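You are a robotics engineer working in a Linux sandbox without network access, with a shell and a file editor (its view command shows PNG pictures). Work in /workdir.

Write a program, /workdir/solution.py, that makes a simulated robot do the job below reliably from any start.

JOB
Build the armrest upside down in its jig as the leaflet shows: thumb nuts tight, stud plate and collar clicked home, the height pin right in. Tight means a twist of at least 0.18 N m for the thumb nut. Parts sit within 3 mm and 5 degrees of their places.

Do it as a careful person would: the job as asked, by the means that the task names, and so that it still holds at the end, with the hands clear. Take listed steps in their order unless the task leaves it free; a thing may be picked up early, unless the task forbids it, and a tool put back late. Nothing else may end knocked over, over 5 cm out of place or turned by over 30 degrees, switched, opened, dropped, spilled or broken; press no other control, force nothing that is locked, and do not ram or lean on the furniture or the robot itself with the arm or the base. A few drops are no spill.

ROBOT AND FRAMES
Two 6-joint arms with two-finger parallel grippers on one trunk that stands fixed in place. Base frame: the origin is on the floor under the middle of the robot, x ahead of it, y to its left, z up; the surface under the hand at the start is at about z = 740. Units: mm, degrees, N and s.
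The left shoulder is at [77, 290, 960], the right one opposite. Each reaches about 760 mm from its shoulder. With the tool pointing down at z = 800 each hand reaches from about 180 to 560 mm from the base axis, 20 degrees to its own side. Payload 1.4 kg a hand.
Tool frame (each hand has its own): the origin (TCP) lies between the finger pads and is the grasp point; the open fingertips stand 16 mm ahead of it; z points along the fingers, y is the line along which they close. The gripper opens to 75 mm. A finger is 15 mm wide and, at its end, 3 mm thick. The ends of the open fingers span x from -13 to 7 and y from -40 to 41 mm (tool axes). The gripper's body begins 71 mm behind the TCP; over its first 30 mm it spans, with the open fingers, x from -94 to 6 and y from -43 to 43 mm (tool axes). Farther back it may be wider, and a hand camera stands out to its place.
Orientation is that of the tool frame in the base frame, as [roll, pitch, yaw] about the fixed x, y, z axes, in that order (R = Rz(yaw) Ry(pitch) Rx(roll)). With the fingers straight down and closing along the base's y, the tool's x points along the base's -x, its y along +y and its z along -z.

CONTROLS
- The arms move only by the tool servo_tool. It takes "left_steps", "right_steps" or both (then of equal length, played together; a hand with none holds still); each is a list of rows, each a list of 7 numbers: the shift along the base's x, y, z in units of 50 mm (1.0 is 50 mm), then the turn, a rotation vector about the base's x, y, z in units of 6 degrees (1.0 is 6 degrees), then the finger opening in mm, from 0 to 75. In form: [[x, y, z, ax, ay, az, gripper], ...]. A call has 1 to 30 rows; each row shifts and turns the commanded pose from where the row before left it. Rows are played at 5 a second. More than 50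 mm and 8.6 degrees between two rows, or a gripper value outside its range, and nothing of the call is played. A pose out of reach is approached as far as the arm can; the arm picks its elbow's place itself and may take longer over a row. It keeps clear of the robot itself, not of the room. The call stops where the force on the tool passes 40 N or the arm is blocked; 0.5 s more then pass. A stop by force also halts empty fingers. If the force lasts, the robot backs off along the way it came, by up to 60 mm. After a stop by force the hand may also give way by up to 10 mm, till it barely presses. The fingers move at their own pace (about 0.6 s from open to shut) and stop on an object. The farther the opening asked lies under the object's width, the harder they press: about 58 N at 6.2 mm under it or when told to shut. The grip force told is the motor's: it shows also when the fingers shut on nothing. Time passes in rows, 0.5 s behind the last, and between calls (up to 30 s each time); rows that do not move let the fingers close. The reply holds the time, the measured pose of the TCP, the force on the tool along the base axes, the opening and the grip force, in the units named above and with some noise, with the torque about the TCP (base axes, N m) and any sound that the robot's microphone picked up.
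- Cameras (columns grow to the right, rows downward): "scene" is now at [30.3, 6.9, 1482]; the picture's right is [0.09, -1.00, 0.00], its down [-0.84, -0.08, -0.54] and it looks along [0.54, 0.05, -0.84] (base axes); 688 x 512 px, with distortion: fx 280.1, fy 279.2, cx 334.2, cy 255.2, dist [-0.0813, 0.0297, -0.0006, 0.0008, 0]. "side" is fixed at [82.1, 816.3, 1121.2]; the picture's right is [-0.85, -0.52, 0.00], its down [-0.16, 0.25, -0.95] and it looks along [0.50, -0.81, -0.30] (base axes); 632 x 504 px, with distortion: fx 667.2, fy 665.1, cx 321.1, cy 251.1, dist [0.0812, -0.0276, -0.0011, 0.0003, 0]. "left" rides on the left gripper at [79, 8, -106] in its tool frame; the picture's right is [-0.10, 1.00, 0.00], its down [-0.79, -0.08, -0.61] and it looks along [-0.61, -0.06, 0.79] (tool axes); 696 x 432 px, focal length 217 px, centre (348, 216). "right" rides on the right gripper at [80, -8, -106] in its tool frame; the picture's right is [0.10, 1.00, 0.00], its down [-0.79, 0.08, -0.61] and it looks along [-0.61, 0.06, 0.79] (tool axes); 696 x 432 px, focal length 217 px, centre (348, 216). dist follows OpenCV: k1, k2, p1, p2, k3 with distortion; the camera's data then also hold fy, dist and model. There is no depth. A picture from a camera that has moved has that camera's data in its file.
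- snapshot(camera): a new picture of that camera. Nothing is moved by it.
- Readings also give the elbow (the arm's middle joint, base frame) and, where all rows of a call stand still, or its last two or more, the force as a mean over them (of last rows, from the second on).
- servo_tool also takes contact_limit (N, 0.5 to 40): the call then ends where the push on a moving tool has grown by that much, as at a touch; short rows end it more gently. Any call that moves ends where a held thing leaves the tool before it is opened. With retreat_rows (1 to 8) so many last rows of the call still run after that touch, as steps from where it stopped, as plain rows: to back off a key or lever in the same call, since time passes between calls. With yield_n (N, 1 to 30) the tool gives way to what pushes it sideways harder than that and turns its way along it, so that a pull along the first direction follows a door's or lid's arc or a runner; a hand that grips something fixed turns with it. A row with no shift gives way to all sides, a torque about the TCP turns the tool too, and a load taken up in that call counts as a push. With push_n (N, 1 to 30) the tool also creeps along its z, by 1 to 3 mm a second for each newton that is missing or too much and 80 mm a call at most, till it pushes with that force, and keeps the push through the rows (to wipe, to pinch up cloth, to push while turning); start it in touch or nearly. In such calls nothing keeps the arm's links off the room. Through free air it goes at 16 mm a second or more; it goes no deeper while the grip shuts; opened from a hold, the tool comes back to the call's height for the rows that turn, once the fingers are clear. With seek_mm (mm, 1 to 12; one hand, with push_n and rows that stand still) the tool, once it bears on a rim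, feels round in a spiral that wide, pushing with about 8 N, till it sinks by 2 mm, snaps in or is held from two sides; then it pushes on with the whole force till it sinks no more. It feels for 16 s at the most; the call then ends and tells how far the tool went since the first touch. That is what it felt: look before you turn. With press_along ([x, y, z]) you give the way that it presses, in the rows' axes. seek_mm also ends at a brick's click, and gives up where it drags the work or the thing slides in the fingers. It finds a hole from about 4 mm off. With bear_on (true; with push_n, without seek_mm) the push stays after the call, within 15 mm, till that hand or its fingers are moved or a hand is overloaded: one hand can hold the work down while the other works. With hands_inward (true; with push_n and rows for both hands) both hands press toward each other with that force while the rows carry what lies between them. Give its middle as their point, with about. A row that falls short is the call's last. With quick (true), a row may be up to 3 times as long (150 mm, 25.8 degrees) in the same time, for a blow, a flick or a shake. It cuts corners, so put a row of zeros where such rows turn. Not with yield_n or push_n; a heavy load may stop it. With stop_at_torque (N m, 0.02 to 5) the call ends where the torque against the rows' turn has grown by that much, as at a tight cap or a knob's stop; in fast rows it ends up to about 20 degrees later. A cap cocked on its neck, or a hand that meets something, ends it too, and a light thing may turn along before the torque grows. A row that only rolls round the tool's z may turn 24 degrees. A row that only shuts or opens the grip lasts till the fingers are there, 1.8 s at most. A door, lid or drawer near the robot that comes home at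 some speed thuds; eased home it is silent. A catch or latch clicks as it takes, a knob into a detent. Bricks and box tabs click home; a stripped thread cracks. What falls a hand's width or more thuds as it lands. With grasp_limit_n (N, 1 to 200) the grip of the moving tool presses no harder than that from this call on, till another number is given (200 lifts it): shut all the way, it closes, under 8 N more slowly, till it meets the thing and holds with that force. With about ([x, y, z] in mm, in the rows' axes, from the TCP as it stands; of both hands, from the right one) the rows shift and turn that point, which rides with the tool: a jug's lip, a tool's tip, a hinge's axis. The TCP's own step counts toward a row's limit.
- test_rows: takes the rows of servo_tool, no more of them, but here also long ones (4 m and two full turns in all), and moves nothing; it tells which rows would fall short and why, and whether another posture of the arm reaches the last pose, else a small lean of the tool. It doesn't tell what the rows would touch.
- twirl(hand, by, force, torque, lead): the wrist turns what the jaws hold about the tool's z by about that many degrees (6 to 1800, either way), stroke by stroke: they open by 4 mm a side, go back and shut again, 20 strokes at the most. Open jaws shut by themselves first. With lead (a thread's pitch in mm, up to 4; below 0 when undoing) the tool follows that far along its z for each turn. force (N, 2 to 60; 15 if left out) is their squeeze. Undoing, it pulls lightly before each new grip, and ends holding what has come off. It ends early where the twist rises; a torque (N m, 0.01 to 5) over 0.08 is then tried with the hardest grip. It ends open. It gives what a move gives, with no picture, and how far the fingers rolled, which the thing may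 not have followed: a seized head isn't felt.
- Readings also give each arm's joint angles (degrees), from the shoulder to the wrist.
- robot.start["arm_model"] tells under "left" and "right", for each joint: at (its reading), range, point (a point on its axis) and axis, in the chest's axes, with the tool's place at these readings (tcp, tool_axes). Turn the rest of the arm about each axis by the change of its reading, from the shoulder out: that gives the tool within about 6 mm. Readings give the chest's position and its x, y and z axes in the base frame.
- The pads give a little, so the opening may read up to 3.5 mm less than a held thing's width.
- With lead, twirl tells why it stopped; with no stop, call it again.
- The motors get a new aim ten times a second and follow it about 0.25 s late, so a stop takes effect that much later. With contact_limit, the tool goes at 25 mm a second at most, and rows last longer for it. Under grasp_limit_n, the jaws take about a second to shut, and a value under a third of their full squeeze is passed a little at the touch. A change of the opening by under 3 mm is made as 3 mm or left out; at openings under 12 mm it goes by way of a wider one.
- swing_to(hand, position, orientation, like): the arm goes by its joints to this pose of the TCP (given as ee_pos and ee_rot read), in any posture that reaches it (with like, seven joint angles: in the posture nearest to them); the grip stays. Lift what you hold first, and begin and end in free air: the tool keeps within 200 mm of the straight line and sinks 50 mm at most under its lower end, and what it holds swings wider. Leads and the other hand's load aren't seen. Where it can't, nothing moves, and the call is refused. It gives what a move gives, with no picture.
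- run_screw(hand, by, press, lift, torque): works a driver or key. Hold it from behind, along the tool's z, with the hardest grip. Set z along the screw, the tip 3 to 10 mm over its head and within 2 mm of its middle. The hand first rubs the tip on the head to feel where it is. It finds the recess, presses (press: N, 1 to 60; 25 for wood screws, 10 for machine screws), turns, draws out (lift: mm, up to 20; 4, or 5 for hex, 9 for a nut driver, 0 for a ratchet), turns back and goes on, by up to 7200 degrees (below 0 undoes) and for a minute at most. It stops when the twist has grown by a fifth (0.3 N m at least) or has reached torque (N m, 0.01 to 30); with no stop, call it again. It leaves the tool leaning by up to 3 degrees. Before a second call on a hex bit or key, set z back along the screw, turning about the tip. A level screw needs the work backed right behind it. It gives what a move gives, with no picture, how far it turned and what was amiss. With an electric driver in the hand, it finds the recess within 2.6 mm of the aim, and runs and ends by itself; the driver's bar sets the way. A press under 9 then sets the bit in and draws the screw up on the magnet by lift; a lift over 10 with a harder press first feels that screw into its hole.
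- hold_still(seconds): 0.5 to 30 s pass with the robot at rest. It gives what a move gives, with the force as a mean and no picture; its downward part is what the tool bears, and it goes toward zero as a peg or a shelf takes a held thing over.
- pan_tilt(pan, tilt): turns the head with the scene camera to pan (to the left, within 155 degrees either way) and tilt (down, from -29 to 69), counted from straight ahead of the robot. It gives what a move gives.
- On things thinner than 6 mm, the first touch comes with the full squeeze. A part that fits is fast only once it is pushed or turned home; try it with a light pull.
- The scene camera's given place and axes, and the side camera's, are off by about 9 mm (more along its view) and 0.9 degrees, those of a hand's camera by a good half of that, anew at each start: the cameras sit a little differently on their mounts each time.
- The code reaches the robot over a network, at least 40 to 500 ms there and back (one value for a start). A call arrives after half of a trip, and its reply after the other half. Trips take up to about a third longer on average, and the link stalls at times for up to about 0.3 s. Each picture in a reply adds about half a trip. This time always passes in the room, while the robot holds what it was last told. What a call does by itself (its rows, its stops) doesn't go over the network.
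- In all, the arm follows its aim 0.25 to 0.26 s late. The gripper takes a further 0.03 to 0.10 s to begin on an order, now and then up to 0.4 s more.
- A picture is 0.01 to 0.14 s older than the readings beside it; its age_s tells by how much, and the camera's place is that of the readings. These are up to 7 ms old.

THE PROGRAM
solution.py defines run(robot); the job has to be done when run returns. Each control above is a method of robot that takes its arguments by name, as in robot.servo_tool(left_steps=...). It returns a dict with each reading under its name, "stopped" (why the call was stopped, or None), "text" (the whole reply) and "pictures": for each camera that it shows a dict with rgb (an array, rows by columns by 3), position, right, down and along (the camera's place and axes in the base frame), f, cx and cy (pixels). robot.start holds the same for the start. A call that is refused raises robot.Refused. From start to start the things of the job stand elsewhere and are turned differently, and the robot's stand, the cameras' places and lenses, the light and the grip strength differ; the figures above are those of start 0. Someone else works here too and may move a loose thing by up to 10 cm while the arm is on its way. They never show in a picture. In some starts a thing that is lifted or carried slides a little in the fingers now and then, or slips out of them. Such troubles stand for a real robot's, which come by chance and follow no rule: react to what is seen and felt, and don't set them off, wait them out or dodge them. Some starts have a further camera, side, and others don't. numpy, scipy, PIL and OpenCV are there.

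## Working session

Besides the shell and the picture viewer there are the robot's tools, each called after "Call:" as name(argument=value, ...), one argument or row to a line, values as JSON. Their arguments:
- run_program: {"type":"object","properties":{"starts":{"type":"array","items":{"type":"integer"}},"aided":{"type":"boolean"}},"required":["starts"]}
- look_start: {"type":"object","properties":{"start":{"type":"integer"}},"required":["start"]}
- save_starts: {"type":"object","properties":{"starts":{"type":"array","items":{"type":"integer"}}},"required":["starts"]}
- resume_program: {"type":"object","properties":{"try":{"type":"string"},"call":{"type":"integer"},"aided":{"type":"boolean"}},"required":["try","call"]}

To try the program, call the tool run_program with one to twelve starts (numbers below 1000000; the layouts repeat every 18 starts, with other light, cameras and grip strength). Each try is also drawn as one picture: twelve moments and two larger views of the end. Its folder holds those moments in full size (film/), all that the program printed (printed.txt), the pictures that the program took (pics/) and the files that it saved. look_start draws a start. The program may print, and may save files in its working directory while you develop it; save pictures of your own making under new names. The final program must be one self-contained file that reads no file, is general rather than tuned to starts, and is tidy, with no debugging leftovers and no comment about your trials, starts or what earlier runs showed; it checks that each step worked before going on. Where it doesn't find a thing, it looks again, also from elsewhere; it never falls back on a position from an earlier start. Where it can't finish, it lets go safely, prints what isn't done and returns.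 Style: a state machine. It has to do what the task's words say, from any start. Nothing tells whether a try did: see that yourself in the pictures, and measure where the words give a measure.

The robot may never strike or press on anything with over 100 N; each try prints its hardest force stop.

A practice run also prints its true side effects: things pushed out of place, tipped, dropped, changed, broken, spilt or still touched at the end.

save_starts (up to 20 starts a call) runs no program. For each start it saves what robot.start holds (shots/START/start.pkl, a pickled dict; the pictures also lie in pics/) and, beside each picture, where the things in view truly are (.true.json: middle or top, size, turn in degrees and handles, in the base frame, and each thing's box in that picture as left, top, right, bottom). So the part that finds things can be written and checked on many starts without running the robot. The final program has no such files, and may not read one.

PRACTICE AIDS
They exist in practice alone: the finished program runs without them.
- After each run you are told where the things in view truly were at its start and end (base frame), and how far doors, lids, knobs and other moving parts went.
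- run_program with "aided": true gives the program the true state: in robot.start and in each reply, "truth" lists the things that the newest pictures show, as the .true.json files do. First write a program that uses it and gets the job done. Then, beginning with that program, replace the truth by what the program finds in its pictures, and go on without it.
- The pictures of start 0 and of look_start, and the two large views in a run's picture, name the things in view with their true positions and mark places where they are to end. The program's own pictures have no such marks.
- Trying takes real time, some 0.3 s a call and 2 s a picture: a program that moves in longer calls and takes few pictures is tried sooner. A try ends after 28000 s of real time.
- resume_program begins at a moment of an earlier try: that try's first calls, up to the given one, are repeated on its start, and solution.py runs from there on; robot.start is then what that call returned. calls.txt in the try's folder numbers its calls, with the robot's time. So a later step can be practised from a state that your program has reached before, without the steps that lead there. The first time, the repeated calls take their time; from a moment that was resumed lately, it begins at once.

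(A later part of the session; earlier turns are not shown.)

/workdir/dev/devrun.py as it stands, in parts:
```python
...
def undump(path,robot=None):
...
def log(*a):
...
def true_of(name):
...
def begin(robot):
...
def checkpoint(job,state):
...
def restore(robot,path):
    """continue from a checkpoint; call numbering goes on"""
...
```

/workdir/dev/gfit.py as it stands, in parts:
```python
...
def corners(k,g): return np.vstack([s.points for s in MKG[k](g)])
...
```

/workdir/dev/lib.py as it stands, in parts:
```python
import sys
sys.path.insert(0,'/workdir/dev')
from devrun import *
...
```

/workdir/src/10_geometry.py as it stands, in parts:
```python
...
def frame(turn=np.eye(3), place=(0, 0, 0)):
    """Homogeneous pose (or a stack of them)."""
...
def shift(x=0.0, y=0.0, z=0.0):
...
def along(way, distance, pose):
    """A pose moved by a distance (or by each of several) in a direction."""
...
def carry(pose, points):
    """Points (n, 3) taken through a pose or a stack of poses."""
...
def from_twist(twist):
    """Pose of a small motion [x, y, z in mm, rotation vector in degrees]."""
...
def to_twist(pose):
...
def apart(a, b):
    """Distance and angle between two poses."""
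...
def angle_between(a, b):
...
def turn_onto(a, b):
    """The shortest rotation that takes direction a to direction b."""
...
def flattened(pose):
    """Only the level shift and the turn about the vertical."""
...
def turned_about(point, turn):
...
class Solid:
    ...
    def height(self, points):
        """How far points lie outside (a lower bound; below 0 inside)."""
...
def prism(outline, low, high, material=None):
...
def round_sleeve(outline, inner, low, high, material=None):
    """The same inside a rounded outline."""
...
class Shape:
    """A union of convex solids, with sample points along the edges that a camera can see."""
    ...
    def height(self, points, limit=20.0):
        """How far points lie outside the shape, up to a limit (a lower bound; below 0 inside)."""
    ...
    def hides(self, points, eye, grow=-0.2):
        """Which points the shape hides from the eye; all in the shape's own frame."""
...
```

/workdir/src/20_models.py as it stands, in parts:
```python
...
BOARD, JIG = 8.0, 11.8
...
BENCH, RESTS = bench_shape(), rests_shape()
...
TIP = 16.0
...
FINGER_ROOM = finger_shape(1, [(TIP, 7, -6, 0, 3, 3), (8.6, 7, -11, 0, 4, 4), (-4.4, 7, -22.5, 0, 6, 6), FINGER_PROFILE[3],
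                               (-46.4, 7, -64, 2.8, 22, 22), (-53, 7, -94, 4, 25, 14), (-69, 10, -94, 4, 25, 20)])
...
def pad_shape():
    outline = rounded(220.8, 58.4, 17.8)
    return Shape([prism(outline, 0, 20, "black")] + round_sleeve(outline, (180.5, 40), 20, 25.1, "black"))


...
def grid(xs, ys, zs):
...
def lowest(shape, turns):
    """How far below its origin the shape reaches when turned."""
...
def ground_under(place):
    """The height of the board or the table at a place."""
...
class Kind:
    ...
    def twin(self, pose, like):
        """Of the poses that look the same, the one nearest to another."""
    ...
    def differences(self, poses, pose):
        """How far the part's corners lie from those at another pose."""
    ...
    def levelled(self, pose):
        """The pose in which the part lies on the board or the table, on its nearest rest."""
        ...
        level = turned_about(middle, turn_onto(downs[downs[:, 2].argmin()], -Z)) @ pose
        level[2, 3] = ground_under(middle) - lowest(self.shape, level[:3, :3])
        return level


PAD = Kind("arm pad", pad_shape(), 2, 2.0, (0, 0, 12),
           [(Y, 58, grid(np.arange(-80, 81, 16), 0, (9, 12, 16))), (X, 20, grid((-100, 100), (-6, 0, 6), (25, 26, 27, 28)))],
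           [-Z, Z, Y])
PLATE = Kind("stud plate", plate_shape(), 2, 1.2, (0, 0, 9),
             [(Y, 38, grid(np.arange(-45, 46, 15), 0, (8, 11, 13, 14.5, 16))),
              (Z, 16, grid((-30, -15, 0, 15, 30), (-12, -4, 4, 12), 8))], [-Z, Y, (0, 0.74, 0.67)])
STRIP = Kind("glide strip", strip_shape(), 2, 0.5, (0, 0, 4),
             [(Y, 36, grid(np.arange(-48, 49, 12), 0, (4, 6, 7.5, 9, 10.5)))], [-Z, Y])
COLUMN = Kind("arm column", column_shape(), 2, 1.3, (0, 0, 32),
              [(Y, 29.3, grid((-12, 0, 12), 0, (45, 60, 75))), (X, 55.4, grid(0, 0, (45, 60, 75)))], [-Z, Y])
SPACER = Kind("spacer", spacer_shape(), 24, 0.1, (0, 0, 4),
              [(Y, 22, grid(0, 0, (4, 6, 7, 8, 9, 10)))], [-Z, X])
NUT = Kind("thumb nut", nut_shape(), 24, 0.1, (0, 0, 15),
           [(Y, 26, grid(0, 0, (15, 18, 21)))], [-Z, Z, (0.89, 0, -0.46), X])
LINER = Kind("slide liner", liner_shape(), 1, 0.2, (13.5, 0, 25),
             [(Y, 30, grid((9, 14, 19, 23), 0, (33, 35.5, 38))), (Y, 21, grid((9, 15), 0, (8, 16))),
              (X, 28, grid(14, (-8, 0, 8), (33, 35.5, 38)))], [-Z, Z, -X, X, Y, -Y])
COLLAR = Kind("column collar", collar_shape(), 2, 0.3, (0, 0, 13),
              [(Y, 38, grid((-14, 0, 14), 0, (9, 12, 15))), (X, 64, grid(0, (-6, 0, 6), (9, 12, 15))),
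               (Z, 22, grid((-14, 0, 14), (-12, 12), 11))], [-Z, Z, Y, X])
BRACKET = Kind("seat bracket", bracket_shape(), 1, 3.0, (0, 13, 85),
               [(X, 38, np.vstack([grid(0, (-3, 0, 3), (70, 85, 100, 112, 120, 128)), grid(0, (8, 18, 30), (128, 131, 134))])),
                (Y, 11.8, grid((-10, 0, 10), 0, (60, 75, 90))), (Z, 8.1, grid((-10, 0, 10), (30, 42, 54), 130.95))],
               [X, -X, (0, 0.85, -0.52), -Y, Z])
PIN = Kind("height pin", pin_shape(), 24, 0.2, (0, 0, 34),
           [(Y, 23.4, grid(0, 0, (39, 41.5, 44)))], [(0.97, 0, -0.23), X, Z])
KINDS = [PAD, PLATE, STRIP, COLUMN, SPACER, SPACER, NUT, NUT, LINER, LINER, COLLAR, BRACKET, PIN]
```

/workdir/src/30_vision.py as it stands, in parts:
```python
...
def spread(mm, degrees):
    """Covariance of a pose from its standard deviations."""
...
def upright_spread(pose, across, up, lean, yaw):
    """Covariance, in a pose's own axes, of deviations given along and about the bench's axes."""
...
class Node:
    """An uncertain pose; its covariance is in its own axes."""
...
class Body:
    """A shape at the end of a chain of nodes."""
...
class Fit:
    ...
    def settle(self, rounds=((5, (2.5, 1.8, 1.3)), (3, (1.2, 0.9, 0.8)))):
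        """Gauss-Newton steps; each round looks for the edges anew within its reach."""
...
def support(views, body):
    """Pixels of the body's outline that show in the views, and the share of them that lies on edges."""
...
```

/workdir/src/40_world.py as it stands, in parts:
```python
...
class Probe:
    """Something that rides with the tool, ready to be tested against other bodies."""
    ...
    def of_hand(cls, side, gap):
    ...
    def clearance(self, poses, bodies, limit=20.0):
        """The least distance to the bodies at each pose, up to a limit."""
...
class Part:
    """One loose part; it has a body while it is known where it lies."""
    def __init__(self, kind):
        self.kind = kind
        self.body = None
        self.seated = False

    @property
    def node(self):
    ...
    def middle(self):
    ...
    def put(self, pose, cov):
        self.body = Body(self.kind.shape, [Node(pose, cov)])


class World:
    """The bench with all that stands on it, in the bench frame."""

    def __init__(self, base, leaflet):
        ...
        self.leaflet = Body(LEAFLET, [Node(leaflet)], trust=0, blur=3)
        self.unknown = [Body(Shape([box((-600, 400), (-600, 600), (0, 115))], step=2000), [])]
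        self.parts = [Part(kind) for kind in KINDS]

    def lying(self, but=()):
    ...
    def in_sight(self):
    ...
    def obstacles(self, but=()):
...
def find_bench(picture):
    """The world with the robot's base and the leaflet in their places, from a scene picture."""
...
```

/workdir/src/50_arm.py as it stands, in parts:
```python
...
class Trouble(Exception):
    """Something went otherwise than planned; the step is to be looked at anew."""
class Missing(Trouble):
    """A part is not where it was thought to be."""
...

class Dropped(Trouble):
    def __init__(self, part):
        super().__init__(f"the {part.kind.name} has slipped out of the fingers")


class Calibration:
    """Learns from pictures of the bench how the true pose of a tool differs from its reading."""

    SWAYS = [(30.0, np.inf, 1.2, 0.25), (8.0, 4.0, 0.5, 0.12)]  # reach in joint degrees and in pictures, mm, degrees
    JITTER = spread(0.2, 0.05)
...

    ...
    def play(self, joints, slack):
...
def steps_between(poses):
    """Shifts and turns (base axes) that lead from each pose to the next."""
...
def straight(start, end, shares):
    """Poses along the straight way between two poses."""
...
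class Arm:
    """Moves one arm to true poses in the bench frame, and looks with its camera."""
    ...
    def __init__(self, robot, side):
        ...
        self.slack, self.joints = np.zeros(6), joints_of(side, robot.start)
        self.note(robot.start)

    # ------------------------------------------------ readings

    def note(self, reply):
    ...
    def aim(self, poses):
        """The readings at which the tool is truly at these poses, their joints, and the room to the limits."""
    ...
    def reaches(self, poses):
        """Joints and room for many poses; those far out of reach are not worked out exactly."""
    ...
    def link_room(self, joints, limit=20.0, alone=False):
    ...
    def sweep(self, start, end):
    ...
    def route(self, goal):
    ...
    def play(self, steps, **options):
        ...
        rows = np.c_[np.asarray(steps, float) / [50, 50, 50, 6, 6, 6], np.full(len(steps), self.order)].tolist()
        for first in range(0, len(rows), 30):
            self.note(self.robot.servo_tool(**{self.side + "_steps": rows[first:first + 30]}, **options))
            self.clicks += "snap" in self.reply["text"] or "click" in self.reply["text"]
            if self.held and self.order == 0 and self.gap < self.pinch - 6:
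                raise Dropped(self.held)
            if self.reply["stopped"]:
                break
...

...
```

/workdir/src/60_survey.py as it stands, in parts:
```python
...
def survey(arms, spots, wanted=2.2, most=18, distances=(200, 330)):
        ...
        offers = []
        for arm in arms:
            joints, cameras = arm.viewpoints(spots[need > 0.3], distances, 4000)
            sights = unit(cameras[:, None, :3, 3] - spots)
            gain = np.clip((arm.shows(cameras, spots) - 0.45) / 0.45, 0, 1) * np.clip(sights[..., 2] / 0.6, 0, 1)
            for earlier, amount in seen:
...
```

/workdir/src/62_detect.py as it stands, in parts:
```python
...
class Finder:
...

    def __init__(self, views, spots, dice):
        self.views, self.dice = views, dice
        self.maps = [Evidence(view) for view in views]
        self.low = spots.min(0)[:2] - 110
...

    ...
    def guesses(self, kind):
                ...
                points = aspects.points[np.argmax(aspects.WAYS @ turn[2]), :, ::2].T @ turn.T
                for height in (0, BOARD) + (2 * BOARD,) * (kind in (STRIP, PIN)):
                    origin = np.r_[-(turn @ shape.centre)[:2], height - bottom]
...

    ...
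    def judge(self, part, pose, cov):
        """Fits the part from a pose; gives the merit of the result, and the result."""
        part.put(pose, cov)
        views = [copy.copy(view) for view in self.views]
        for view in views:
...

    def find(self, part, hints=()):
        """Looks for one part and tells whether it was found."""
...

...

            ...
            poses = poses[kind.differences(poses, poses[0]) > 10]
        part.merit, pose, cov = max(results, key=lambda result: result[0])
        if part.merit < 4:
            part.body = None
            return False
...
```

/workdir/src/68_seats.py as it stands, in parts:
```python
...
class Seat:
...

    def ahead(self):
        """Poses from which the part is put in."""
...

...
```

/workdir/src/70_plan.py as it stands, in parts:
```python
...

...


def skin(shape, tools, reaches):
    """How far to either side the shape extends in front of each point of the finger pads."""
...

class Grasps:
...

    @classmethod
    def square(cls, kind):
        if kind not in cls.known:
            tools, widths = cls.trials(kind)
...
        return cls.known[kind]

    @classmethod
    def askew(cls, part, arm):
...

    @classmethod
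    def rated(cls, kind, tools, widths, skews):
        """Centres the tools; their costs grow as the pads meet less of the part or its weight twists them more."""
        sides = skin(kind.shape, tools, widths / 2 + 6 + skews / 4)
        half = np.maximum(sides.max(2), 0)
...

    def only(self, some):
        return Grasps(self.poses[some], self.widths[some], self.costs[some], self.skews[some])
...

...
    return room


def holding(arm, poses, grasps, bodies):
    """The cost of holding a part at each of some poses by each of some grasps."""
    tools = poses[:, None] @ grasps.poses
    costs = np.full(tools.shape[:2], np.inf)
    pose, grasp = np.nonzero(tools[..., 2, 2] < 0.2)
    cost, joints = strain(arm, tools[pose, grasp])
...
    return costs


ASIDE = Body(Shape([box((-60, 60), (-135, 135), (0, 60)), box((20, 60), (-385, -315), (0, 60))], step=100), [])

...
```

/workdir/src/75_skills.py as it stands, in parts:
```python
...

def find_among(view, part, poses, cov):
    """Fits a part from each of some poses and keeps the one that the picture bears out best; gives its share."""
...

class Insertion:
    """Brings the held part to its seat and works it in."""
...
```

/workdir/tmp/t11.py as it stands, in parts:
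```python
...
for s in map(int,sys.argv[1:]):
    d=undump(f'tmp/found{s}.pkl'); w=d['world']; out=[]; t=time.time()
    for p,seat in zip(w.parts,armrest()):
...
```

```bash
cd /workdir && python3 - <<'EOF'
p='src/70_plan.py'; s=open(p).read()
a=s.index('PAD_POINTS = '); b=s.index('def skin(')
s=s[:a]+'''PAD_POINTS = np.array([point for point in grid(np.arange(-21, 6, 2.0), 0, np.arange(-6, 15.1, 1.5))
                       if FINGER_ROOM.height(point[None] + 1.5 * Y)[0] < -0.7])


'''+s[b:]
a=s.index('    @classmethod\n    def square'); b=s.index('    def only(self')
s=s[:a]+'''    @classmethod
    def square(cls, kind):
        if kind not in cls.known:
            tools, widths = cls.trials(kind)
            grasps = cls.rated(kind, tools @ shift(z=5 - TIP), widths, 0 * widths)
            cls.known[kind] = grasps.only(np.isfinite(grasps.costs))
        return cls.known[kind]

    @classmethod
    def askew(cls, part, arm):
        """Grasps that meet the faces at an angle, bred for a part that lies at the end of the arm's reach."""
        squares, widths = cls.trials(part.kind)
        bodies, scatter = arm.world.obstacles([part]), np.array([4, 0, 4, 28, 5, 28])
        bases = arm.dice.choice(np.flatnonzero((part.pose @ squares)[:, 2, 2] < -0.2), 40000)
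        twists = arm.dice.uniform(-1, 1, (len(bases), 6)) * scatter
        twists[:, 3::2] *= arm.dice.uniform(0, 1.5, (len(bases), 1)).clip(0, 1)
        poses = part.pose @ squares[bases] @ from_twist(twists) @ shift(z=5 - TIP)
        tips = poses[:, 2, :3] @ FINGER_ROOM.corners[:4].T + poses[:, 2, 3:] - np.abs(poses[:, 2, 1:2]) * widths[bases, None] / 2
        some = np.flatnonzero((tips.min(1) > ground_under(part.middle)) & np.isfinite(strain(arm, poses, False)[0]))[:2000]
        bases, twists = bases[some], twists[some]
        for step in (0.3, 0.2, 0.12, 0.08, 0):
            tools = squares[bases] @ from_twist(twists) @ shift(z=5 - TIP)
            grasps = cls.rated(part.kind, tools, widths[bases], np.hypot(twists[:, 3], twists[:, 5]))
            some = np.flatnonzero(np.isfinite(grasps.costs))
            grasps = grasps.only(some)
            if not step or not len(some):
                return grasps
            poses = part.pose @ grasps.poses
            reach, room = arm.reaches(poses)[1], hand_room(arm, poses, grasps.widths, bodies)
            costs = (grasps.costs + 25 / np.maximum(reach, 5) + 0.5 * np.maximum(5 - reach, 0)
                     + cramped(np.maximum(room, 1)) + 3 * np.maximum(1 - room, 0))
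            best = some[grasps.varied(costs, 30)]
            parents = np.r_[best, best[(len(best) * arm.dice.uniform(0, 1, 500) ** 2).astype(int)]]
            bases, twists = bases[parents], twists[parents]
            twists[len(best):] += step * arm.dice.normal(size=(500, 6)) * [15, 0, 8, 20, 25, 20]

    @classmethod
    def rated(cls, kind, tools, widths, skews):
        """Centres the tools; their costs grow as the pads meet less of the part or its weight twists them more."""
        sides = skin(kind.shape, tools, widths / 2 + 6 + skews / 4)
        half = np.maximum(sides.max(2), 0)
        touch = sides > half[..., None] - 1.4
        count = np.maximum(touch.sum(2), 1)
        middles = touch @ PAD_POINTS / count[..., None]
        lever = np.sum(touch * np.linalg.norm(PAD_POINTS - middles[:, :, None], axis=3), 2) / count
        lever = np.maximum(lever.mean(0), 0.1)
        depth = TIP - np.where(touch, PAD_POINTS[:, 2], TIP).min(2).max(0)
        tools = tools @ frame(place=np.outer(half[0] - half[1], Y) / 2)
        offset = np.abs(carry(inv(tools), [kind.balance])[:, 0] - middles.mean(0))
        twisting = np.hypot(offset[:, 0], offset[:, 2]) / lever + offset[:, 1] / (lever + 0.35 * widths)
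        costs = 14 / count.min(0) + 4 / np.maximum(depth - 2.5, 0.1) + (skews / 13) ** 2 + 0.08 * kind.weight * twisting
        good = (count.min(0) >= 5) & (costs < 12) & (np.linalg.norm(middles[0] - middles[1], axis=1) < 0.6 * widths)
        widths = np.where(skews > 0, 2 * np.ceil(half.sum(0) / 2), widths)
        good &= (widths < 69) & (skews < 28)
        for gap in np.unique(widths[good]):
            some = np.flatnonzero(good & (widths == gap))
            good[some] = Probe.of_hand("left", gap + 4).clearance(tools[some], [Body(kind.shape, [])], 3) > 0.6
        return cls(tools, widths, np.where(good, costs, np.inf), skews)

'''+s[b:]
a=s.index('def holding('); b=s.index('ASIDE = ')
s=s[:a]+'''def hand_room(arm, tools, widths, bodies):
    """How far the hand keeps from some bodies at each pose when it is opened a little wider than a part."""
    room = np.zeros(len(tools))
    for width in np.unique(widths):
        room[widths == width] = Probe.of_hand(arm.side, min(width + 7, 75)).clearance(tools[widths == width], bodies, 8)
    return room


def holding(arm, poses, grasps, bodies):
    """The cost of holding a part at each of some poses by each of some grasps."""
    tools = poses[:, None] @ grasps.poses
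    costs = np.full(tools.shape[:2], np.inf)
    pose, grasp = np.nonzero(tools[..., 2, 2] < 0.2)
    cost, joints = strain(arm, tools[pose, grasp])
    pose, grasp, joints, cost = (values[np.isfinite(cost)] for values in (pose, grasp, joints, cost))
    room = np.minimum(hand_room(arm, tools[pose, grasp], grasps.widths[grasp], bodies), arm.link_room(joints, 8, alone=True))
    costs[pose, grasp] = cost + cramped(room)
    return costs


'''+s[b:]
open(p,'w').write(s)
p='src/20_models.py'; s=open(p).read()
s=s.replace('prism(outline, 0, 20.5, "black")] + round_sleeve(outline, (180.5, 40), 20.5, 24.9, "black")','prism(outline, 0, 20, "black")] + round_sleeve(outline, (180.5, 40), 20, 25.1, "black")')
open(p,'w').write(s)
EOF
cat > tmp/t12.py <<'EOF'
import sys,time; sys.path.insert(0,'dev')
from lib import *
for s,k in eval(sys.argv[1]):
    d=undump(f'tmp/found{s}.pkl'); w=d['world']; p=w.parts[k]; seats=armrest(); t=time.time()
    for q,se in zip(w.parts[:k],seats): q.put(se.nominal,spread(1,1))
    p.put(p.kind.levelled(p.pose) if k!=2 else shift(z=16)@flattened(p.pose),spread(1,1))
    pl=Plan(w,d['arms'],p,seats[k]); f=pl.picks()
    print(s,p.kind.name,to_twist(p.pose),'%.0fs'%(time.time()-t))
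    for _,c,a,g,Q in f[:3]:
        print('   %s tot %.1f g %.1f sk %.0f w %.0f'%(a.side,c,g.costs[0],g.skews[0],g.widths[0]),'y',Q[:3,1],'z',Q[:3,2],'at',g.poses[0][:3,3],'reach %.1f room %.1f'%(a.reaches(Q[None])[1][0],hand_room(a,Q[None],g.widths,w.obstacles([p]))[0]),'direct',np.isfinite(pl.seating(a,g)[0].min()))
EOF
timeout 280 python3 tmp/t12.py "((3,0),(8,0),(0,0),(1,0))" > tmp/o1.txt 2>&1 & timeout 280 python3 tmp/t12.py "((6,2),(15,2),(8,2),(14,2),(17,2))" > tmp/o2.txt 2>&1; wait; cat tmp/o1.txt tmp/o2.txt
```

```text
3 arm pad [170.53 -41.43   0.    -0.    -0.    91.98] 3s
   right tot 11.5 g 8.5 sk 6 w 22 y [0.04 1.   0.07] z [ 0.64  0.02 -0.77] at [-100.4    19.99   36.65] reach 7.2 room 8.0 direct True
   right tot 11.9 g 9.4 sk 7 w 20 y [0.03 1.   0.09] z [ 0.67  0.05 -0.74] at [-100.81   20.87   36.13] reach 19.8 room 8.0 direct True
   right tot 12.0 g 9.4 sk 7 w 20 y [0.05 0.99 0.09] z [ 0.68  0.03 -0.73] at [-100.65   20.94   36.18] reach 21.0 room 5.8 direct True
8 arm pad [ 144.68  -21.25    0.     -0.      0.   -105.07] 2s
   right tot 17.4 g 7.8 sk 12 w 22 y [0.21 0.96 0.21] z [ 0.7   0.   -0.71] at [103.36  -2.59  33.97] reach 22.7 room 6.1 direct False
   right tot 17.9 g 8.6 sk 17 w 24 y [0.19 0.94 0.29] z [ 0.66  0.1  -0.75] at [104.43  -0.51  32.66] reach 14.1 room 8.0 direct False
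   right tot 18.1 g 8.9 sk 18 w 24 y [0.18 0.93 0.31] z [ 0.67  0.11 -0.73] at [104.66  -4.29  32.34] reach 22.6 room 8.0 direct False
0 arm pad [107.32  25.68   0.    -0.     0.    73.42] 4s
   right tot 4.4 g 1.6 sk 5 w 60 y [-0.94  0.33 -0.06] z [ 0.28  0.64 -0.71] at [-38.05   0.58  24.67] reach 14.8 room 6.1 direct True
   right tot 4.4 g 1.5 sk 2 w 60 y [-0.96  0.29 -0.03] z [ 0.24  0.69 -0.69] at [-37.45   0.3   25.69] reach 12.6 room 8.0 direct True
   right tot 4.5 g 2.0 sk 6 w 60 y [-0.94  0.33 -0.08] z [ 0.29  0.63 -0.72] at [-38.64   0.89  26.93] reach 16.2 room 7.6 direct True
1 arm pad [122.05   9.48   0.    -0.     0.    92.18] 3s
   left tot 4.7 g 1.8 sk 9 w 62 y [0.98 0.11 0.13] z [ 0.18 -0.65 -0.74] at [ 6.09  1.74 27.85] reach 11.7 room 6.4 direct True
   left tot 4.8 g 1.6 sk 8 w 62 y [0.99 0.1  0.12] z [ 0.15 -0.71 -0.69] at [ 7.88  1.48 27.4 ] reach 14.5 room 6.8 direct True
   left tot 4.9 g 1.7 sk 8 w 62 y [0.99 0.07 0.14] z [ 0.15 -0.68 -0.72] at [ 7.31  1.67 27.7 ] reach 11.4 room 6.2 direct True
6 glide strip [100.34 275.15  16.     0.    -0.   -90.86] 1s
15 glide strip [100.62 275.13  16.    -0.    -0.    89.07] 2s
8 glide strip [100.74 275.41  16.    -0.    -0.    89.11] 2s
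14 glide strip [100.3  274.97  16.     0.     0.    89.05] 2s
   left tot 4.7 g 2.5 sk 8 w 38 y [0.99 0.   0.13] z [ 0.13 -0.24 -0.96] at [-8.64  1.71 16.4 ] reach 20.4 room 3.9 direct True
   left tot 4.7 g 2.5 sk 6 w 38 y [0.99 0.01 0.1 ] z [ 0.1  -0.28 -0.96] at [-8.33  1.41 17.6 ] reach 12.5 room 5.8 direct True
   left tot 4.9 g 2.8 sk 9 w 38 y [0.99 0.03 0.14] z [ 0.14 -0.23 -0.96] at [-12.8    1.93  16.68] reach 22.5 room 4.1 direct True
17 glide strip [100.03 274.7   16.    -0.    -0.    89.06] 3s
   right tot 5.7 g 1.7 sk 4 w 38 y [-1.   -0.05 -0.03] z [-0.02  0.75 -0.66] at [-66.49  -0.23  13.66] reach 12.1 room 5.1 direct True
   right tot 5.9 g 1.8 sk 5 w 38 y [-1.   -0.08 -0.02] z [-0.04  0.76 -0.65] at [-67.49  -0.51  13.33] reach 11.5 room 5.1 direct True
   right tot 6.2 g 2.7 sk 8 w 40 y [-0.99  0.14 -0.07] z [ 0.14  0.65 -0.75] at [-65.53   1.4   14.36] reach 7.8 room 4.0 direct True
```

```bash
cd /workdir && cat > tmp/t13.py <<'EOF'
import sys,time; sys.path.insert(0,'dev')
from lib import *
for s in (6,15):
    k=2;d=undump(f'tmp/found{s}.pkl'); w=d['world']; p=w.parts[k]; seats=armrest()
    for q,se in zip(w.parts[:k],seats): q.put(se.nominal,spread(1,1))
    p.put(shift(z=16)@flattened(p.pose),spread(1,1)); a=d['arms'][0]
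    g=Grasps.askew(p,a); Q=p.pose@g.poses; j,reach=a.reaches(Q); room=hand_room(a,Q,g.widths,w.obstacles([p]))
    c=g.costs+25/np.maximum(reach,5)+.5*np.maximum(5-reach,0)+cramped(np.maximum(room,1))+3*np.maximum(1-room,0)
    print(s,len(c),to_twist(w.base),to_twist(w.parts[3].pose))
    for b in np.argsort(c)[:4]:
        print('  c %.1f g %.1f sk %.0f w %.0f'%(c[b],g.costs[b],g.skews[b],g.widths[b]),'y',Q[b,:3,1],'z',Q[b,:3,2],'at',g.poses[b][:3,3],'reach %.1f room %.1f link %.1f'%(reach[b],room[b],a.link_room(j[[b]],8,alone=True)[0]),j[b].round())
        print('     ',[round(hand_room(a,Q[[b]],g.widths[[b]],[o])[0],1) for o in w.obstacles([p])][:9], 'up',a.reaches(along(Z,25,Q[[b]]))[1])
EOF
timeout 280 python3 tmp/t13.py
```

```text
6 379 [-566.1   -3.9 -740.    -0.    -0.    -0.3] [ 32.96 303.48   7.93  -0.    -0.08  96.48]
  c 17.7 g 8.8 sk 21 w 42 y [0.94 0.25 0.25] z [ 0.34 -0.43 -0.84] at [42.78 -4.93 15.65] reach 8.6 room -0.1 link 8.0 [-4. 73. 40. 45. 24. 72.]
      [np.float64(7.9), np.float64(-0.1), np.float64(2.7), np.float64(8.0), np.float64(8.0), np.float64(8.0), np.float64(8.0), np.float64(-0.1), np.float64(8.0)] up [5.99]
  c 18.9 g 7.9 sk 20 w 40 y [0.94 0.22 0.25] z [ 0.33 -0.41 -0.85] at [41.91 -4.45 15.52] reach 4.4 room -0.0 link 8.0 [-4. 75. 36. 49. 23. 73.]
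      [np.float64(8.0), np.float64(-0.0), np.float64(1.2), np.float64(8.0), np.float64(8.0), np.float64(8.0), np.float64(8.0), np.float64(0.5), np.float64(8.0)] up [1.75]
  c 19.0 g 7.9 sk 20 w 42 y [0.95 0.23 0.23] z [ 0.31 -0.41 -0.86] at [43.07 -4.44 16.01] reach -0.5 room 0.8 link 8.0 [-4. 78. 29. 54. 23. 72.]
      [np.float64(8.0), np.float64(0.8), np.float64(2.9), np.float64(8.0), np.float64(8.0), np.float64(8.0), np.float64(8.0), np.float64(1.0), np.float64(8.0)] up [-3.27]
  c 19.0 g 7.8 sk 20 w 42 y [0.95 0.24 0.22] z [ 0.3  -0.39 -0.87] at [42.52 -4.37 16.41] reach -3.9 room 1.4 link 8.0 [-5. 81. 21. 58. 22. 72.]
      [np.float64(8.0), np.float64(1.4), np.float64(2.9), np.float64(8.0), np.float64(8.0), np.float64(8.0), np.float64(8.0), np.float64(1.7), np.float64(8.0)] up [-6.69]
15 374 [-570.11   -1.73 -740.      0.      0.      0.1 ] [ 34.5  276.23   7.54  -0.14  -0.06  87.55]
  c 16.3 g 9.3 sk 23 w 44 y [ 0.92 -0.34  0.22] z [ 0.35  0.41 -0.84] at [-34.33   4.45  15.87] reach 6.3 room 0.9 link 8.0 [-17.  78.  38.  48. -29.  90.]
      [np.float64(8.0), np.float64(1.3), np.float64(4.6), np.float64(8.0), np.float64(8.0), np.float64(8.0), np.float64(8.0), np.float64(0.9), np.float64(8.0)] up [5.65]
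  c 16.5 g 9.4 sk 24 w 42 y [ 0.91 -0.31  0.27] z [ 0.38  0.36 -0.85] at [-33.58   5.02  15.92] reach 15.7 room 0.0 link 8.0 [-17.  73.  46.  41. -26.  89.]
      [np.float64(8.0), np.float64(0.1), np.float64(5.9), np.float64(8.0), np.float64(8.0), np.float64(8.0), np.float64(8.0), np.float64(0.0), np.float64(8.0)] up [14.84]
  c 16.7 g 9.1 sk 23 w 42 y [ 0.92 -0.31  0.25] z [ 0.36  0.37 -0.86] at [-33.12   4.97  16.38] reach 10.2 room 0.2 link 8.0 [-17.  76.  42.  45. -27.  89.]
      [np.float64(8.0), np.float64(1.2), np.float64(6.1), np.float64(8.0), np.float64(8.0), np.float64(8.0), np.float64(8.0), np.float64(0.2), np.float64(8.0)] up [9.25]
  c 17.4 g 8.9 sk 21 w 42 y [ 0.93 -0.31  0.22] z [ 0.33  0.41 -0.85] at [-33.62   4.26  16.36] reach 1.6 room 1.3 link 8.0 [-17.  80.  32.  52. -29.  88.]
      [np.float64(8.0), np.float64(2.0), np.float64(5.6), np.float64(8.0), np.float64(8.0), np.float64(8.0), np.float64(8.0), np.float64(1.3), np.float64(8.0)] up [0.85]
```

```bash
cd /workdir
python3 - <<'EOF'
p='src/40_world.py'; s=open(p).read()
s=s.replace('''        self.body = None
        self.seated = False
''','''        self.body = None
        self.seated = False
        self.traces = []  # poses near which it is to be sought while it has no body
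''')
s=s.replace('''        self.body = Body(self.kind.shape, [Node(pose, cov)])
''','''        self.body = Body(self.kind.shape, [Node(pose, cov)])

    def lose(self, *traces):
        self.traces = ([self.pose] if self.body else []) + list(traces)
        self.body, self.seated = None, False
''')
s=s.replace('''        self.unknown = [Body(Shape([box((-600, 400), (-600, 600), (0, 115))], step=2000), [])]
        self.parts = [Part(kind) for kind in KINDS]
''','''        self.unknown = []
        self.parts = [Part(kind) for kind in KINDS]

    def doubt(self, spots, height):
        """Keeps the arms off a stretch of the bench on which something may lie."""
        low, high = spots.min(0) - 40, spots.max(0) + 40
        self.unknown = [Body(Shape([box((low[0], high[0]), (low[1], high[1]), (0, height))], step=2000), [])]
''')
open(p,'w').write(s)

p='src/62_detect.py'; s=open(p).read()
s=s.replace('''    def __init__(self, views, spots, dice):
        self.views, self.dice = views, dice
''','''    def __init__(self, views, spots, dice, floors=()):
        self.views, self.dice, self.floors = views, dice, (0, BOARD) + tuple(floors)
''')
s=s.replace("for height in (0, BOARD) + (2 * BOARD,) * (kind in (STRIP, PIN)):","for height in self.floors + (2 * BOARD,) * (kind in (STRIP, PIN)):")
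s=s.replace('''    def find(self, part, hints=()):''','''    def find(self, part, least, hints=()):''')
s=s.replace('''        part.merit, pose, cov = max(results, key=lambda result: result[0])
        if part.merit < 4:''','''        merit, pose, cov = max(results, key=lambda result: result[0])
        log('find', kind.name, round(merit, 1), None if pose is None else to_twist(pose))
        if merit < least:''')
s=s.replace('''        part.put(pose, cov)
        for evidence in self.maps:''','''        part.put(*kind.settled(pose, cov))
        for evidence in self.maps:''')
open(p,'w').write(s)

p='src/20_models.py'; s=open(p).read()
s=s.replace('''        level[2, 3] = ground_under(middle) - lowest(self.shape, level[:3, :3])
        return level
''','''        level[2, 3] = ground_under(middle) - lowest(self.shape, level[:3, :3])
        if self is STRIP and RESTS.height(carry(level, self.shape.cloud)).min() < -1:
            level[2, 3] += BOARD
        return level

    def settled(self, pose, cov):
        """A measured pose with its covariance, made level if it is nearly so."""
        level = self.levelled(pose)
        if self.differences(level, pose) < 1.2 + self.shape.radius / 80:
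            return level, upright_spread(level, 1, 0.1, 0.1, 1)
        return pose, cov

    def tipped(self, pose, down):
        """The pose after falling from an edge onto the rest whose own direction down is given."""
        corners = carry(pose, self.shape.corners)
        pivot = corners[corners[:, 2] < corners[:, 2].min() + 1].mean(0)
        return self.levelled(turned_about(pivot, turn_onto(pose[:3, :3] @ down, -Z)) @ pose)
''')
open(p,'w').write(s)

p='src/50_arm.py'; s=open(p).read()
s=s.replace('''        for first in range(0, len(rows), 30):
            self.note(''','''        for first in range(0, len(rows), 30):
            self.before = self.read
            self.note(''')
s=s.replace('''        self.note(robot.start)

''','''        self.note(robot.start)
        self.before = self.read

''')
s=s.replace('''            if self.held and self.order == 0 and self.gap < self.pinch - 6:
                raise Dropped(self.held)
''','''            if self.held and self.order == 0 and self.gap < 0.5 * self.pinch:
                raise Dropped(self)
''')
s=s.replace('''class Dropped(Trouble):
    def __init__(self, part):
        super().__init__(f"the {part.kind.name} has slipped out of the fingers")
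''','''class Dropped(Trouble):
    """The held part has left the fingers."""

    def __init__(self, arm):
        super().__init__(f"the {arm.held.kind.name} has slipped out of the fingers")
        arm.held.body = None
        arm.held.lose(*(arm.pose @ inv(arm.read) @ straight(arm.before, arm.read, np.linspace(1, 0, 5)) @ arm.hold.pose))
        arm.held = arm.hold = None
''')
open(p,'w').write(s)

p='src/60_survey.py'; s=open(p).read()
s=s.replace("for arm in arms:\n            joints, cameras","for arm in arms:\n            if arm.held:\n                continue\n            joints, cameras")
s+='''

def inspect(arm, part, earlier=()):
    """A close picture of one part from a side from which it has not been seen yet, or None."""
    shape = part.kind.shape
    points = carry(part.pose, shape.cloud[::len(shape.cloud) // 30 + 1])
    joints, cameras = arm.viewpoints(part.middle[None], (110 + shape.radius / 2, 200 + shape.radius / 2))
    worth = arm.shows(cameras, points).mean(1) * (1 - arm.sweep(arm.joints, joints) / 4000)
    for view in earlier:
        worth *= np.minimum(angle_between(cameras[:, :3, 3] - part.middle, view.pose[:3, 3] - part.middle) / 50, 1)
    others = [body for body in arm.world.in_sight() if body is not part.body]
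    for k in np.argsort(-worth)[:40]:
        hidden = [body.shape.hides(carry(inv(body.pose), points), carry(inv(body.pose), cameras[k, None, :3, 3])[0]) for body in others]
        worth[k] *= 2 - np.any(hidden, 0).mean() * 2
    return arm.look() if arm.visit_best(joints, worth) else None
'''
open(p,'w').write(s)

p='src/75_skills.py'; s=open(p).read()
a=s.index('def find_among('); b=s.index('class Insertion')
s=s[:a]+'''def find_among(views, part, poses, cov):
    """Fits a part from each of some poses and keeps the one that the pictures bear out best; gives its share."""
    results = []
    for pose in poses:
        part.node.pose, part.node.cov = pose, cov(pose)
        fit = Fit(views, [part.node]).settle()
        shown, share = support(views, part.body)
        results.append(((share - 0.3) * np.sqrt(shown), share * (shown > 40), part.pose, fit.cov + spread(0.1, 0.1)))
    _, share, part.node.pose, part.node.cov = max(results, key=lambda result: result[0])
    return share


def lay_down(arm, pose, down):
    """Sets the held part on the bench at a pose and sees where it has come to lie."""
    part = arm.held

    def goal(height):
        return lambda: along(Z, height, pose) @ inv(arm.hold.pose)

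    steer(arm, goal(20), [], 5.0, 1)
    steer(arm, goal(4), [], 2.0, 2)
    arm.press(-Z, 2, 1.6)
    arm.look(pressed=True)
    follow_hold(arm)
    let_go(arm)
    view = arm.look()
    poses = [part.kind.tipped(part.pose, down), part.kind.levelled(part.pose)]
    poses += [along(way, 5, pose) for pose in poses for way in (X, Y, -X, -Y)]
    share = find_among([view], part, poses, lambda pose: upright_spread(pose, 4, 0.1, 0.1, 6)) if view else 0
    log('laid', round(share, 2), to_twist(part.pose), true_of(part.kind.name))
    if share < 0.55:
        raise Missing(part)


'''+s[b:]
s+='''

class Tightening:
    """Runs a nut down its stud, stroke by stroke."""

    def __init__(self, arm, seat):
        self.arm, self.seat = arm, seat

    @staticmethod
    def strokes(arm, seat, grasps, lack):
        """For each grasp the spins (degrees) at which its longest clockwise stroke begins and ends, and its cost."""
        step = 360 / len(NUT.symmetries)
        poses = along(Z, lack, seat.pose) @ NUT.symmetries
        costs = holding(arm, poses, grasps, arm.world.obstacles([seat.part, arm.held]))
        free = np.tile(costs < 3.5, (2, 1))
        runs = np.zeros(free.shape, int)
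        for k in range(len(free)):
            runs[k] = (runs[k - 1] + 1) * free[k]
        first, count = runs.argmax(0), np.minimum(runs.max(0), 15)
        return step * first, step * (first - count + 1)

    def tool(self, spin, lack, grasp):
        return along(Z, lack, self.seat.pose) @ frame(rot(Z, spin)) @ grasp

    def turn(self, start, end, lack, grasp, **options):
        """Turns the hand about the stud; gives why it stopped and how far it got."""
        arm = self.arm
        spins = np.linspace(start, end, int(abs(end - start) / 8) + 2)
        before = arm.pose
        stopped = arm.play(steps_between(arm.aim(self.tool(spins, lack, grasp))[0]), **options)
        return stopped, -to_twist(arm.pose @ inv(before))[5]
'''
open(p,'w').write(s)
EOF
cat > src/80_job.py <<'EOF'
# ---------------------------------------------------------------- the job

SEARCH_ORDER = [COLUMN, PAD, PLATE, STRIP, NUT, PIN, LINER, COLLAR, BRACKET, SPACER]


class Job:
    """The state machine: each state is a method that returns the next one."""

    PATIENCE = 14  # picks, searches and troubles allowed for one seat

    def __init__(self, robot):
        self.robot = robot
        self.arms = [Arm(robot, side) for side in SIDES]
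        self.arms[0].other, self.arms[1].other = self.arms[::-1]
        self.dice = np.random.default_rng(2)
        self.seats = armrest()
        self.world = self.seat = self.plan = self.arm = self.offers = self.insertion = None
        self.efforts = self.presses = 0

    def run(self, state):
        while state:
            try:
                state = state()
            except (Trouble, self.robot.Refused) as trouble:
                print(trouble)
                log('TROUBLE', trouble)
                if isinstance(trouble, Missing):
                    trouble.part.lose()
                self.efforts += 1
                state = self.recover if self.efforts < self.PATIENCE else self.give_up
            checkpoint(self, state)

    # ------------------------------------------------ finding things

    def locate(self):
        """Finds the bench with the head's camera, and where the hand cameras sit."""
        for arm in self.arms:
            arm.swing([arm.HOME[arm.side]])
        for pan, tilt in ((None, None), (0, 55), (-25, 55), (25, 55)):
            if pan is not None:
                self.robot.pan_tilt(pan=pan, tilt=tilt)
            world = find_bench(self.robot.snapshot(camera="scene")["pictures"]["scene"])
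            if world:
                break
        else:
            raise Trouble("the jig is not to be seen")
        for arm in self.arms:
            arm.world = world
            if not arm.find_mount() and not arm.find_mount():
                raise Trouble(f"the {arm.side} camera does not show the fingers")
        self.world = world
        return self.search

    def search(self):
        """Looks for the parts whose places are not known: near where they last were, else all over the bench."""
        world = self.world
        for wide in (False, True, True):
            lost = sorted((part for part in world.parts if not part.body), key=lambda part: SEARCH_ORDER.index(part.kind))
            traces = [trace for part in lost for trace in part.traces]
            if not lost or not (wide or traces):
                continue
            spots = open_ground(world)
            if not wide:
                spots = spots[np.linalg.norm(spots[:, None, :2] - np.array(traces)[:, :2, 3], axis=2).min(1) < 135]
            world.doubt(spots, min(115, 15 + 2 * max(part.kind.shape.radius for part in lost)))
            try:
                views = survey(self.arms, spots, most=18 if wide else 6, distances=(200, 330) if wide else (170, 280))
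            finally:
                world.unknown = []
            near = np.linalg.norm(spots[:, :2], axis=1).min() < 60
            finder = Finder(views, spots, self.dice, [seat.top for seat in self.seats[:4] if seat.part and near])
            for part in lost:
                hints = [seat.pose for seat in self.seats if seat.kind is part.kind and not seat.part]
                finder.find(part, 6.5 if wide else 5.5, hints + [part.kind.levelled(trace) for trace in part.traces])
                part.traces = []
        return self.choose

    # ------------------------------------------------ the next part

    def choose(self):
        """Takes up the next seat of the leaflet and plans how to fill it."""
        seat = next((seat for seat in self.seats if not seat.part), None)
        if seat is not self.seat:
            self.seat, self.efforts = seat, 0
        if not seat:
            return self.review
        self.efforts += 1
        if self.efforts >= self.PATIENCE:
            return self.give_up
        parts = [part for part in self.world.lying() if part.kind is seat.kind and not part.seated]
        if not parts or any(part.traces for part in self.world.parts):
            return self.search
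        for part in parts:
            if seat.holds(part.pose, seat.travel - 3):
                self.plan = Plan(self.world, self.arms, part, seat)
                self.arm, self.presses = self.arm or self.arms[0], 0
                return self.confirm
        self.offers = sorted((pick for part in parts for pick in Plan(self.world, self.arms, part, seat).picks()),
                             key=lambda pick: pick.cost)
        if not self.offers:
            raise Trouble(f"no way to take the {seat.kind.name}")
        return self.pick

    def pick(self):
        self.plan, cost, self.arm, grasp, tool = self.offers[0]
        log('pick cost', cost)
        self.arm.other.go_home()
        take(self.arm, self.plan.part, grasp, tool)
        self.grasp = grasp
        lift(self.arm)
        return self.deliver

    def deliver(self):
        """Carries the held part to its seat, if the hand can get there as it now holds it."""
        arm = self.arm
        for grasp in (Grasps([inv(arm.hold.pose)], self.grasp.widths, [0], [0]), self.grasp):
            costs, poses = self.plan.seating(arm, grasp)
            if np.isfinite(costs.min()) and apart(arm.held.kind.twin(arm.hold.pose, inv(grasp.poses[0])), inv(grasp.poses[0]))[1] < 6:
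                if arm.held.kind is NUT:
                    first = Tightening.strokes(arm, self.seat, grasp, self.seat.shorts[0])[0]
                    poses = [along(Z, self.seat.shorts[0], self.seat.pose) @ frame(rot(Z, first[0]))]
                    costs = np.zeros(1)
                self.insertion = Insertion(arm, self.seat, poses[costs.argmin()])
                self.insertion.approach()
                return self.thread if arm.held.kind is NUT else self.insert
        return self.lay

    def lay(self):
        """Lays the held part where it can be taken better, or where it is out of the way."""
        arm, plan, part = self.arm, self.plan, self.arm.held
        grasp = Grasps([inv(arm.hold.pose)], self.grasp.widths, [0], [0])
        costs, leans = plan.laying(arm, grasp)
        bodies = self.world.obstacles([part])
        for k in np.argsort(costs, axis=None)[:min(np.isfinite(costs).sum(), 60)]:
            rest, stand, _ = np.unravel_index(k, costs.shape)
            pose = plan.places.stands[stand] @ leans[rest, 0]
            poses = along(Z, np.array([1.0, 20]), pose)
            if np.isfinite(holding(arm, poses, grasp, bodies)).all():
                try:
                    way = arm.route(arm.aim(poses[1] @ grasp.poses[0])[1])
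                except Trouble:
                    continue
                log('lay', costs.ravel()[k], to_twist(pose))
                arm.swing(way)
                lay_down(arm, pose, -plan.places.rests[rest, 2, :3])
                return self.choose
        raise Trouble(f"no place to lay the {part.kind.name} down")

    # ------------------------------------------------ putting it in

    def insert(self):
        arm, insertion = self.arm, self.insertion
        for _ in range(4):
            if insertion.enter():
                break
            arm.press(-self.seat.out, 1, 1)
        else:
            raise Trouble(f"the {self.seat.kind.name} does not find its seat")
        insertion.sink()
        let_go(arm)
        self.presses = 0
        return self.confirm

    def thread(self):
        return None

    def confirm(self):
        """Looks whether the part sits in its place; it may need a push, or lie beside it."""
        arm, seat, part = self.arm, self.seat, self.plan.part
        views = []
        for _ in range(2):
            views += filter(None, [inspect(arm, part, views) if views else arm.look()])
            poses = [part.pose] + list(along(seat.out, np.arange(0, max(seat.lack(part.pose), 0) + 4, 3), part.kind.twin(seat.pose, part.pose)))
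            share = find_among(views, part, poses, lambda pose: spread(1.2, 1.2))
            log('confirm', part.kind.name, round(share, 2), to_twist(inv(seat.pose) @ part.kind.twin(part.pose, seat.pose)), true_of(part.kind.name))
            if share > 0.5 and seat.holds(part.pose, 2.2):
                seat.fill(part)
                print(f"the {part.kind.name} is in its place")
                return self.choose
        if share < 0.45:
            raise Missing(part)
        return None

    def review(self):
        return None

    # ------------------------------------------------ when things go wrong

    def recover(self):
        return None

    def give_up(self):
        return None


def run(robot):
    job = Job(robot)
    job.run(job.locate)
EOF
python3 - <<'EOF'
p='/workdir/src/68_seats.py'; s=open(p).read()
s=s.replace('''    def ahead(self):''','''    def holds(self, pose, lack):
        """Whether a part at some pose is in line with this seat and lacks no more than so much."""
        inside = along(self.out, -self.lack(pose), pose)
        distance, angle = apart(self.kind.twin(inside, self.pose) @ shift(*self.kind.shape.centre), self.pose @ shift(*self.kind.shape.centre))
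        return distance < 2.6 and angle < 4.5 and -3.5 < self.lack(pose) < lack

    @property
    def top(self):
        """The height at which the next part lies on this one."""
        return self.nominal[2, 3] + self.kind.shape.solids[0].points[:, 2].max()

    def ahead(self):''')
open(p,'w').write(s)
EOF
cat > solution.py <<'EOF'
import sys; sys.path.insert(0,'/workdir/dev')
from devrun import *
def thread(job):
    arm,seat,ins=job.arm,job.seat,job.insertion
    steer(arm, ins.goal(seat.travel + 2.5), seat.guides, 0.8, 5)
    arm.press(-Z,4,2); lack=ins.lack()
    part=arm.held; g=inv(arm.hold.pose); T=Tightening(arm,seat)
    a,b=Tightening.strokes(arm,seat,Grasps([g],[26],[0],[0]),8); a,b=a[0],b[0]; log('stroke',a,b)
    for k in range(9):
        r=T.turn(a,b,lack,g,push_n=4,press_along=[0,0,-1],stop_at_torque=.15); log('turned',r); lack=ins.lack()
        if r[0]: break
        arm.press(-Z,1,1)
        arm.held=None; h=arm.hold; arm.grip(38)
        part.put(along(Z,lack,seat.pose),spread(1,1))
        T.turn(b,a,lack,g)
        steer(arm,lambda:T.tool(a,lack,g),seat.guides,1.,2); log('truth',true_of('thumb nut'))
        arm.grip(0); arm.held=part; arm.hold=h
Job.thread=thread
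def run(robot):
    robot=begin(robot)
    job,state=restore(robot,'/workdir/runs/011_start14/cp/0056_choose.pkl')
    w=job.world; job.seats=armrest(); job.efforts=0
    for a in job.arms: a.clicks=0; a.pinch=0
    for p in w.parts: p.traces=[]; p.put(*p.kind.settled(p.pose,p.node.cov))
    job.run(job.choose)
EOF
timeout 60 python3 -c "import solution"
```

```text
(no output)
```

Call:
resume_program(
  try="011_start14",
  call=56,
  aided=true,
)

```text
start 14: the program ran to its end; ended at 355 s after 154 calls; force stops 0; side effects: none; picture: runs/020_start14/film.png
truly, at the start (base frame, mm): arm pad middle [349.0, -16.0, 753.0], turned -88.0 degrees; glide strip middle [608.0, 275.0, 760.0], turned -91.0 degrees; arm column middle [511.0, 267.0, 796.0], turned 98.0 degrees; spacer middle [627.0, -344.0, 752.0], turned -172.0 degrees; slide liner middle [523.0, -201.0, 768.0], turned -41.0 degrees; spacer middle [474.0, -228.0, 752.0], turned 82.0 degrees; slide liner middle [595.0, -216.0, 768.0], turned -91.0 degrees; seat bracket middle [561.0, -368.0, 753.0], turned -1.0 degrees; height pin middle [593.0, -275.0, 770.0], turned -90.0 degrees; stud plate middle [429.0, 279.0, 772.0], turned -89.0 degrees; thumb nut middle [425.0, -241.0, 760.0], turned -142.0 degrees; thumb nut middle [413.0, -375.0, 760.0], turned -90.0 degrees; column collar middle [471.0, -309.0, 759.0], turned -93.0 degrees
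truly, at the end (base frame, mm): 
the arm pad is in its place
the stud plate is in its place
the glide strip is in its place
the arm column is in its place
the spacer has slipped out of the fingers
```

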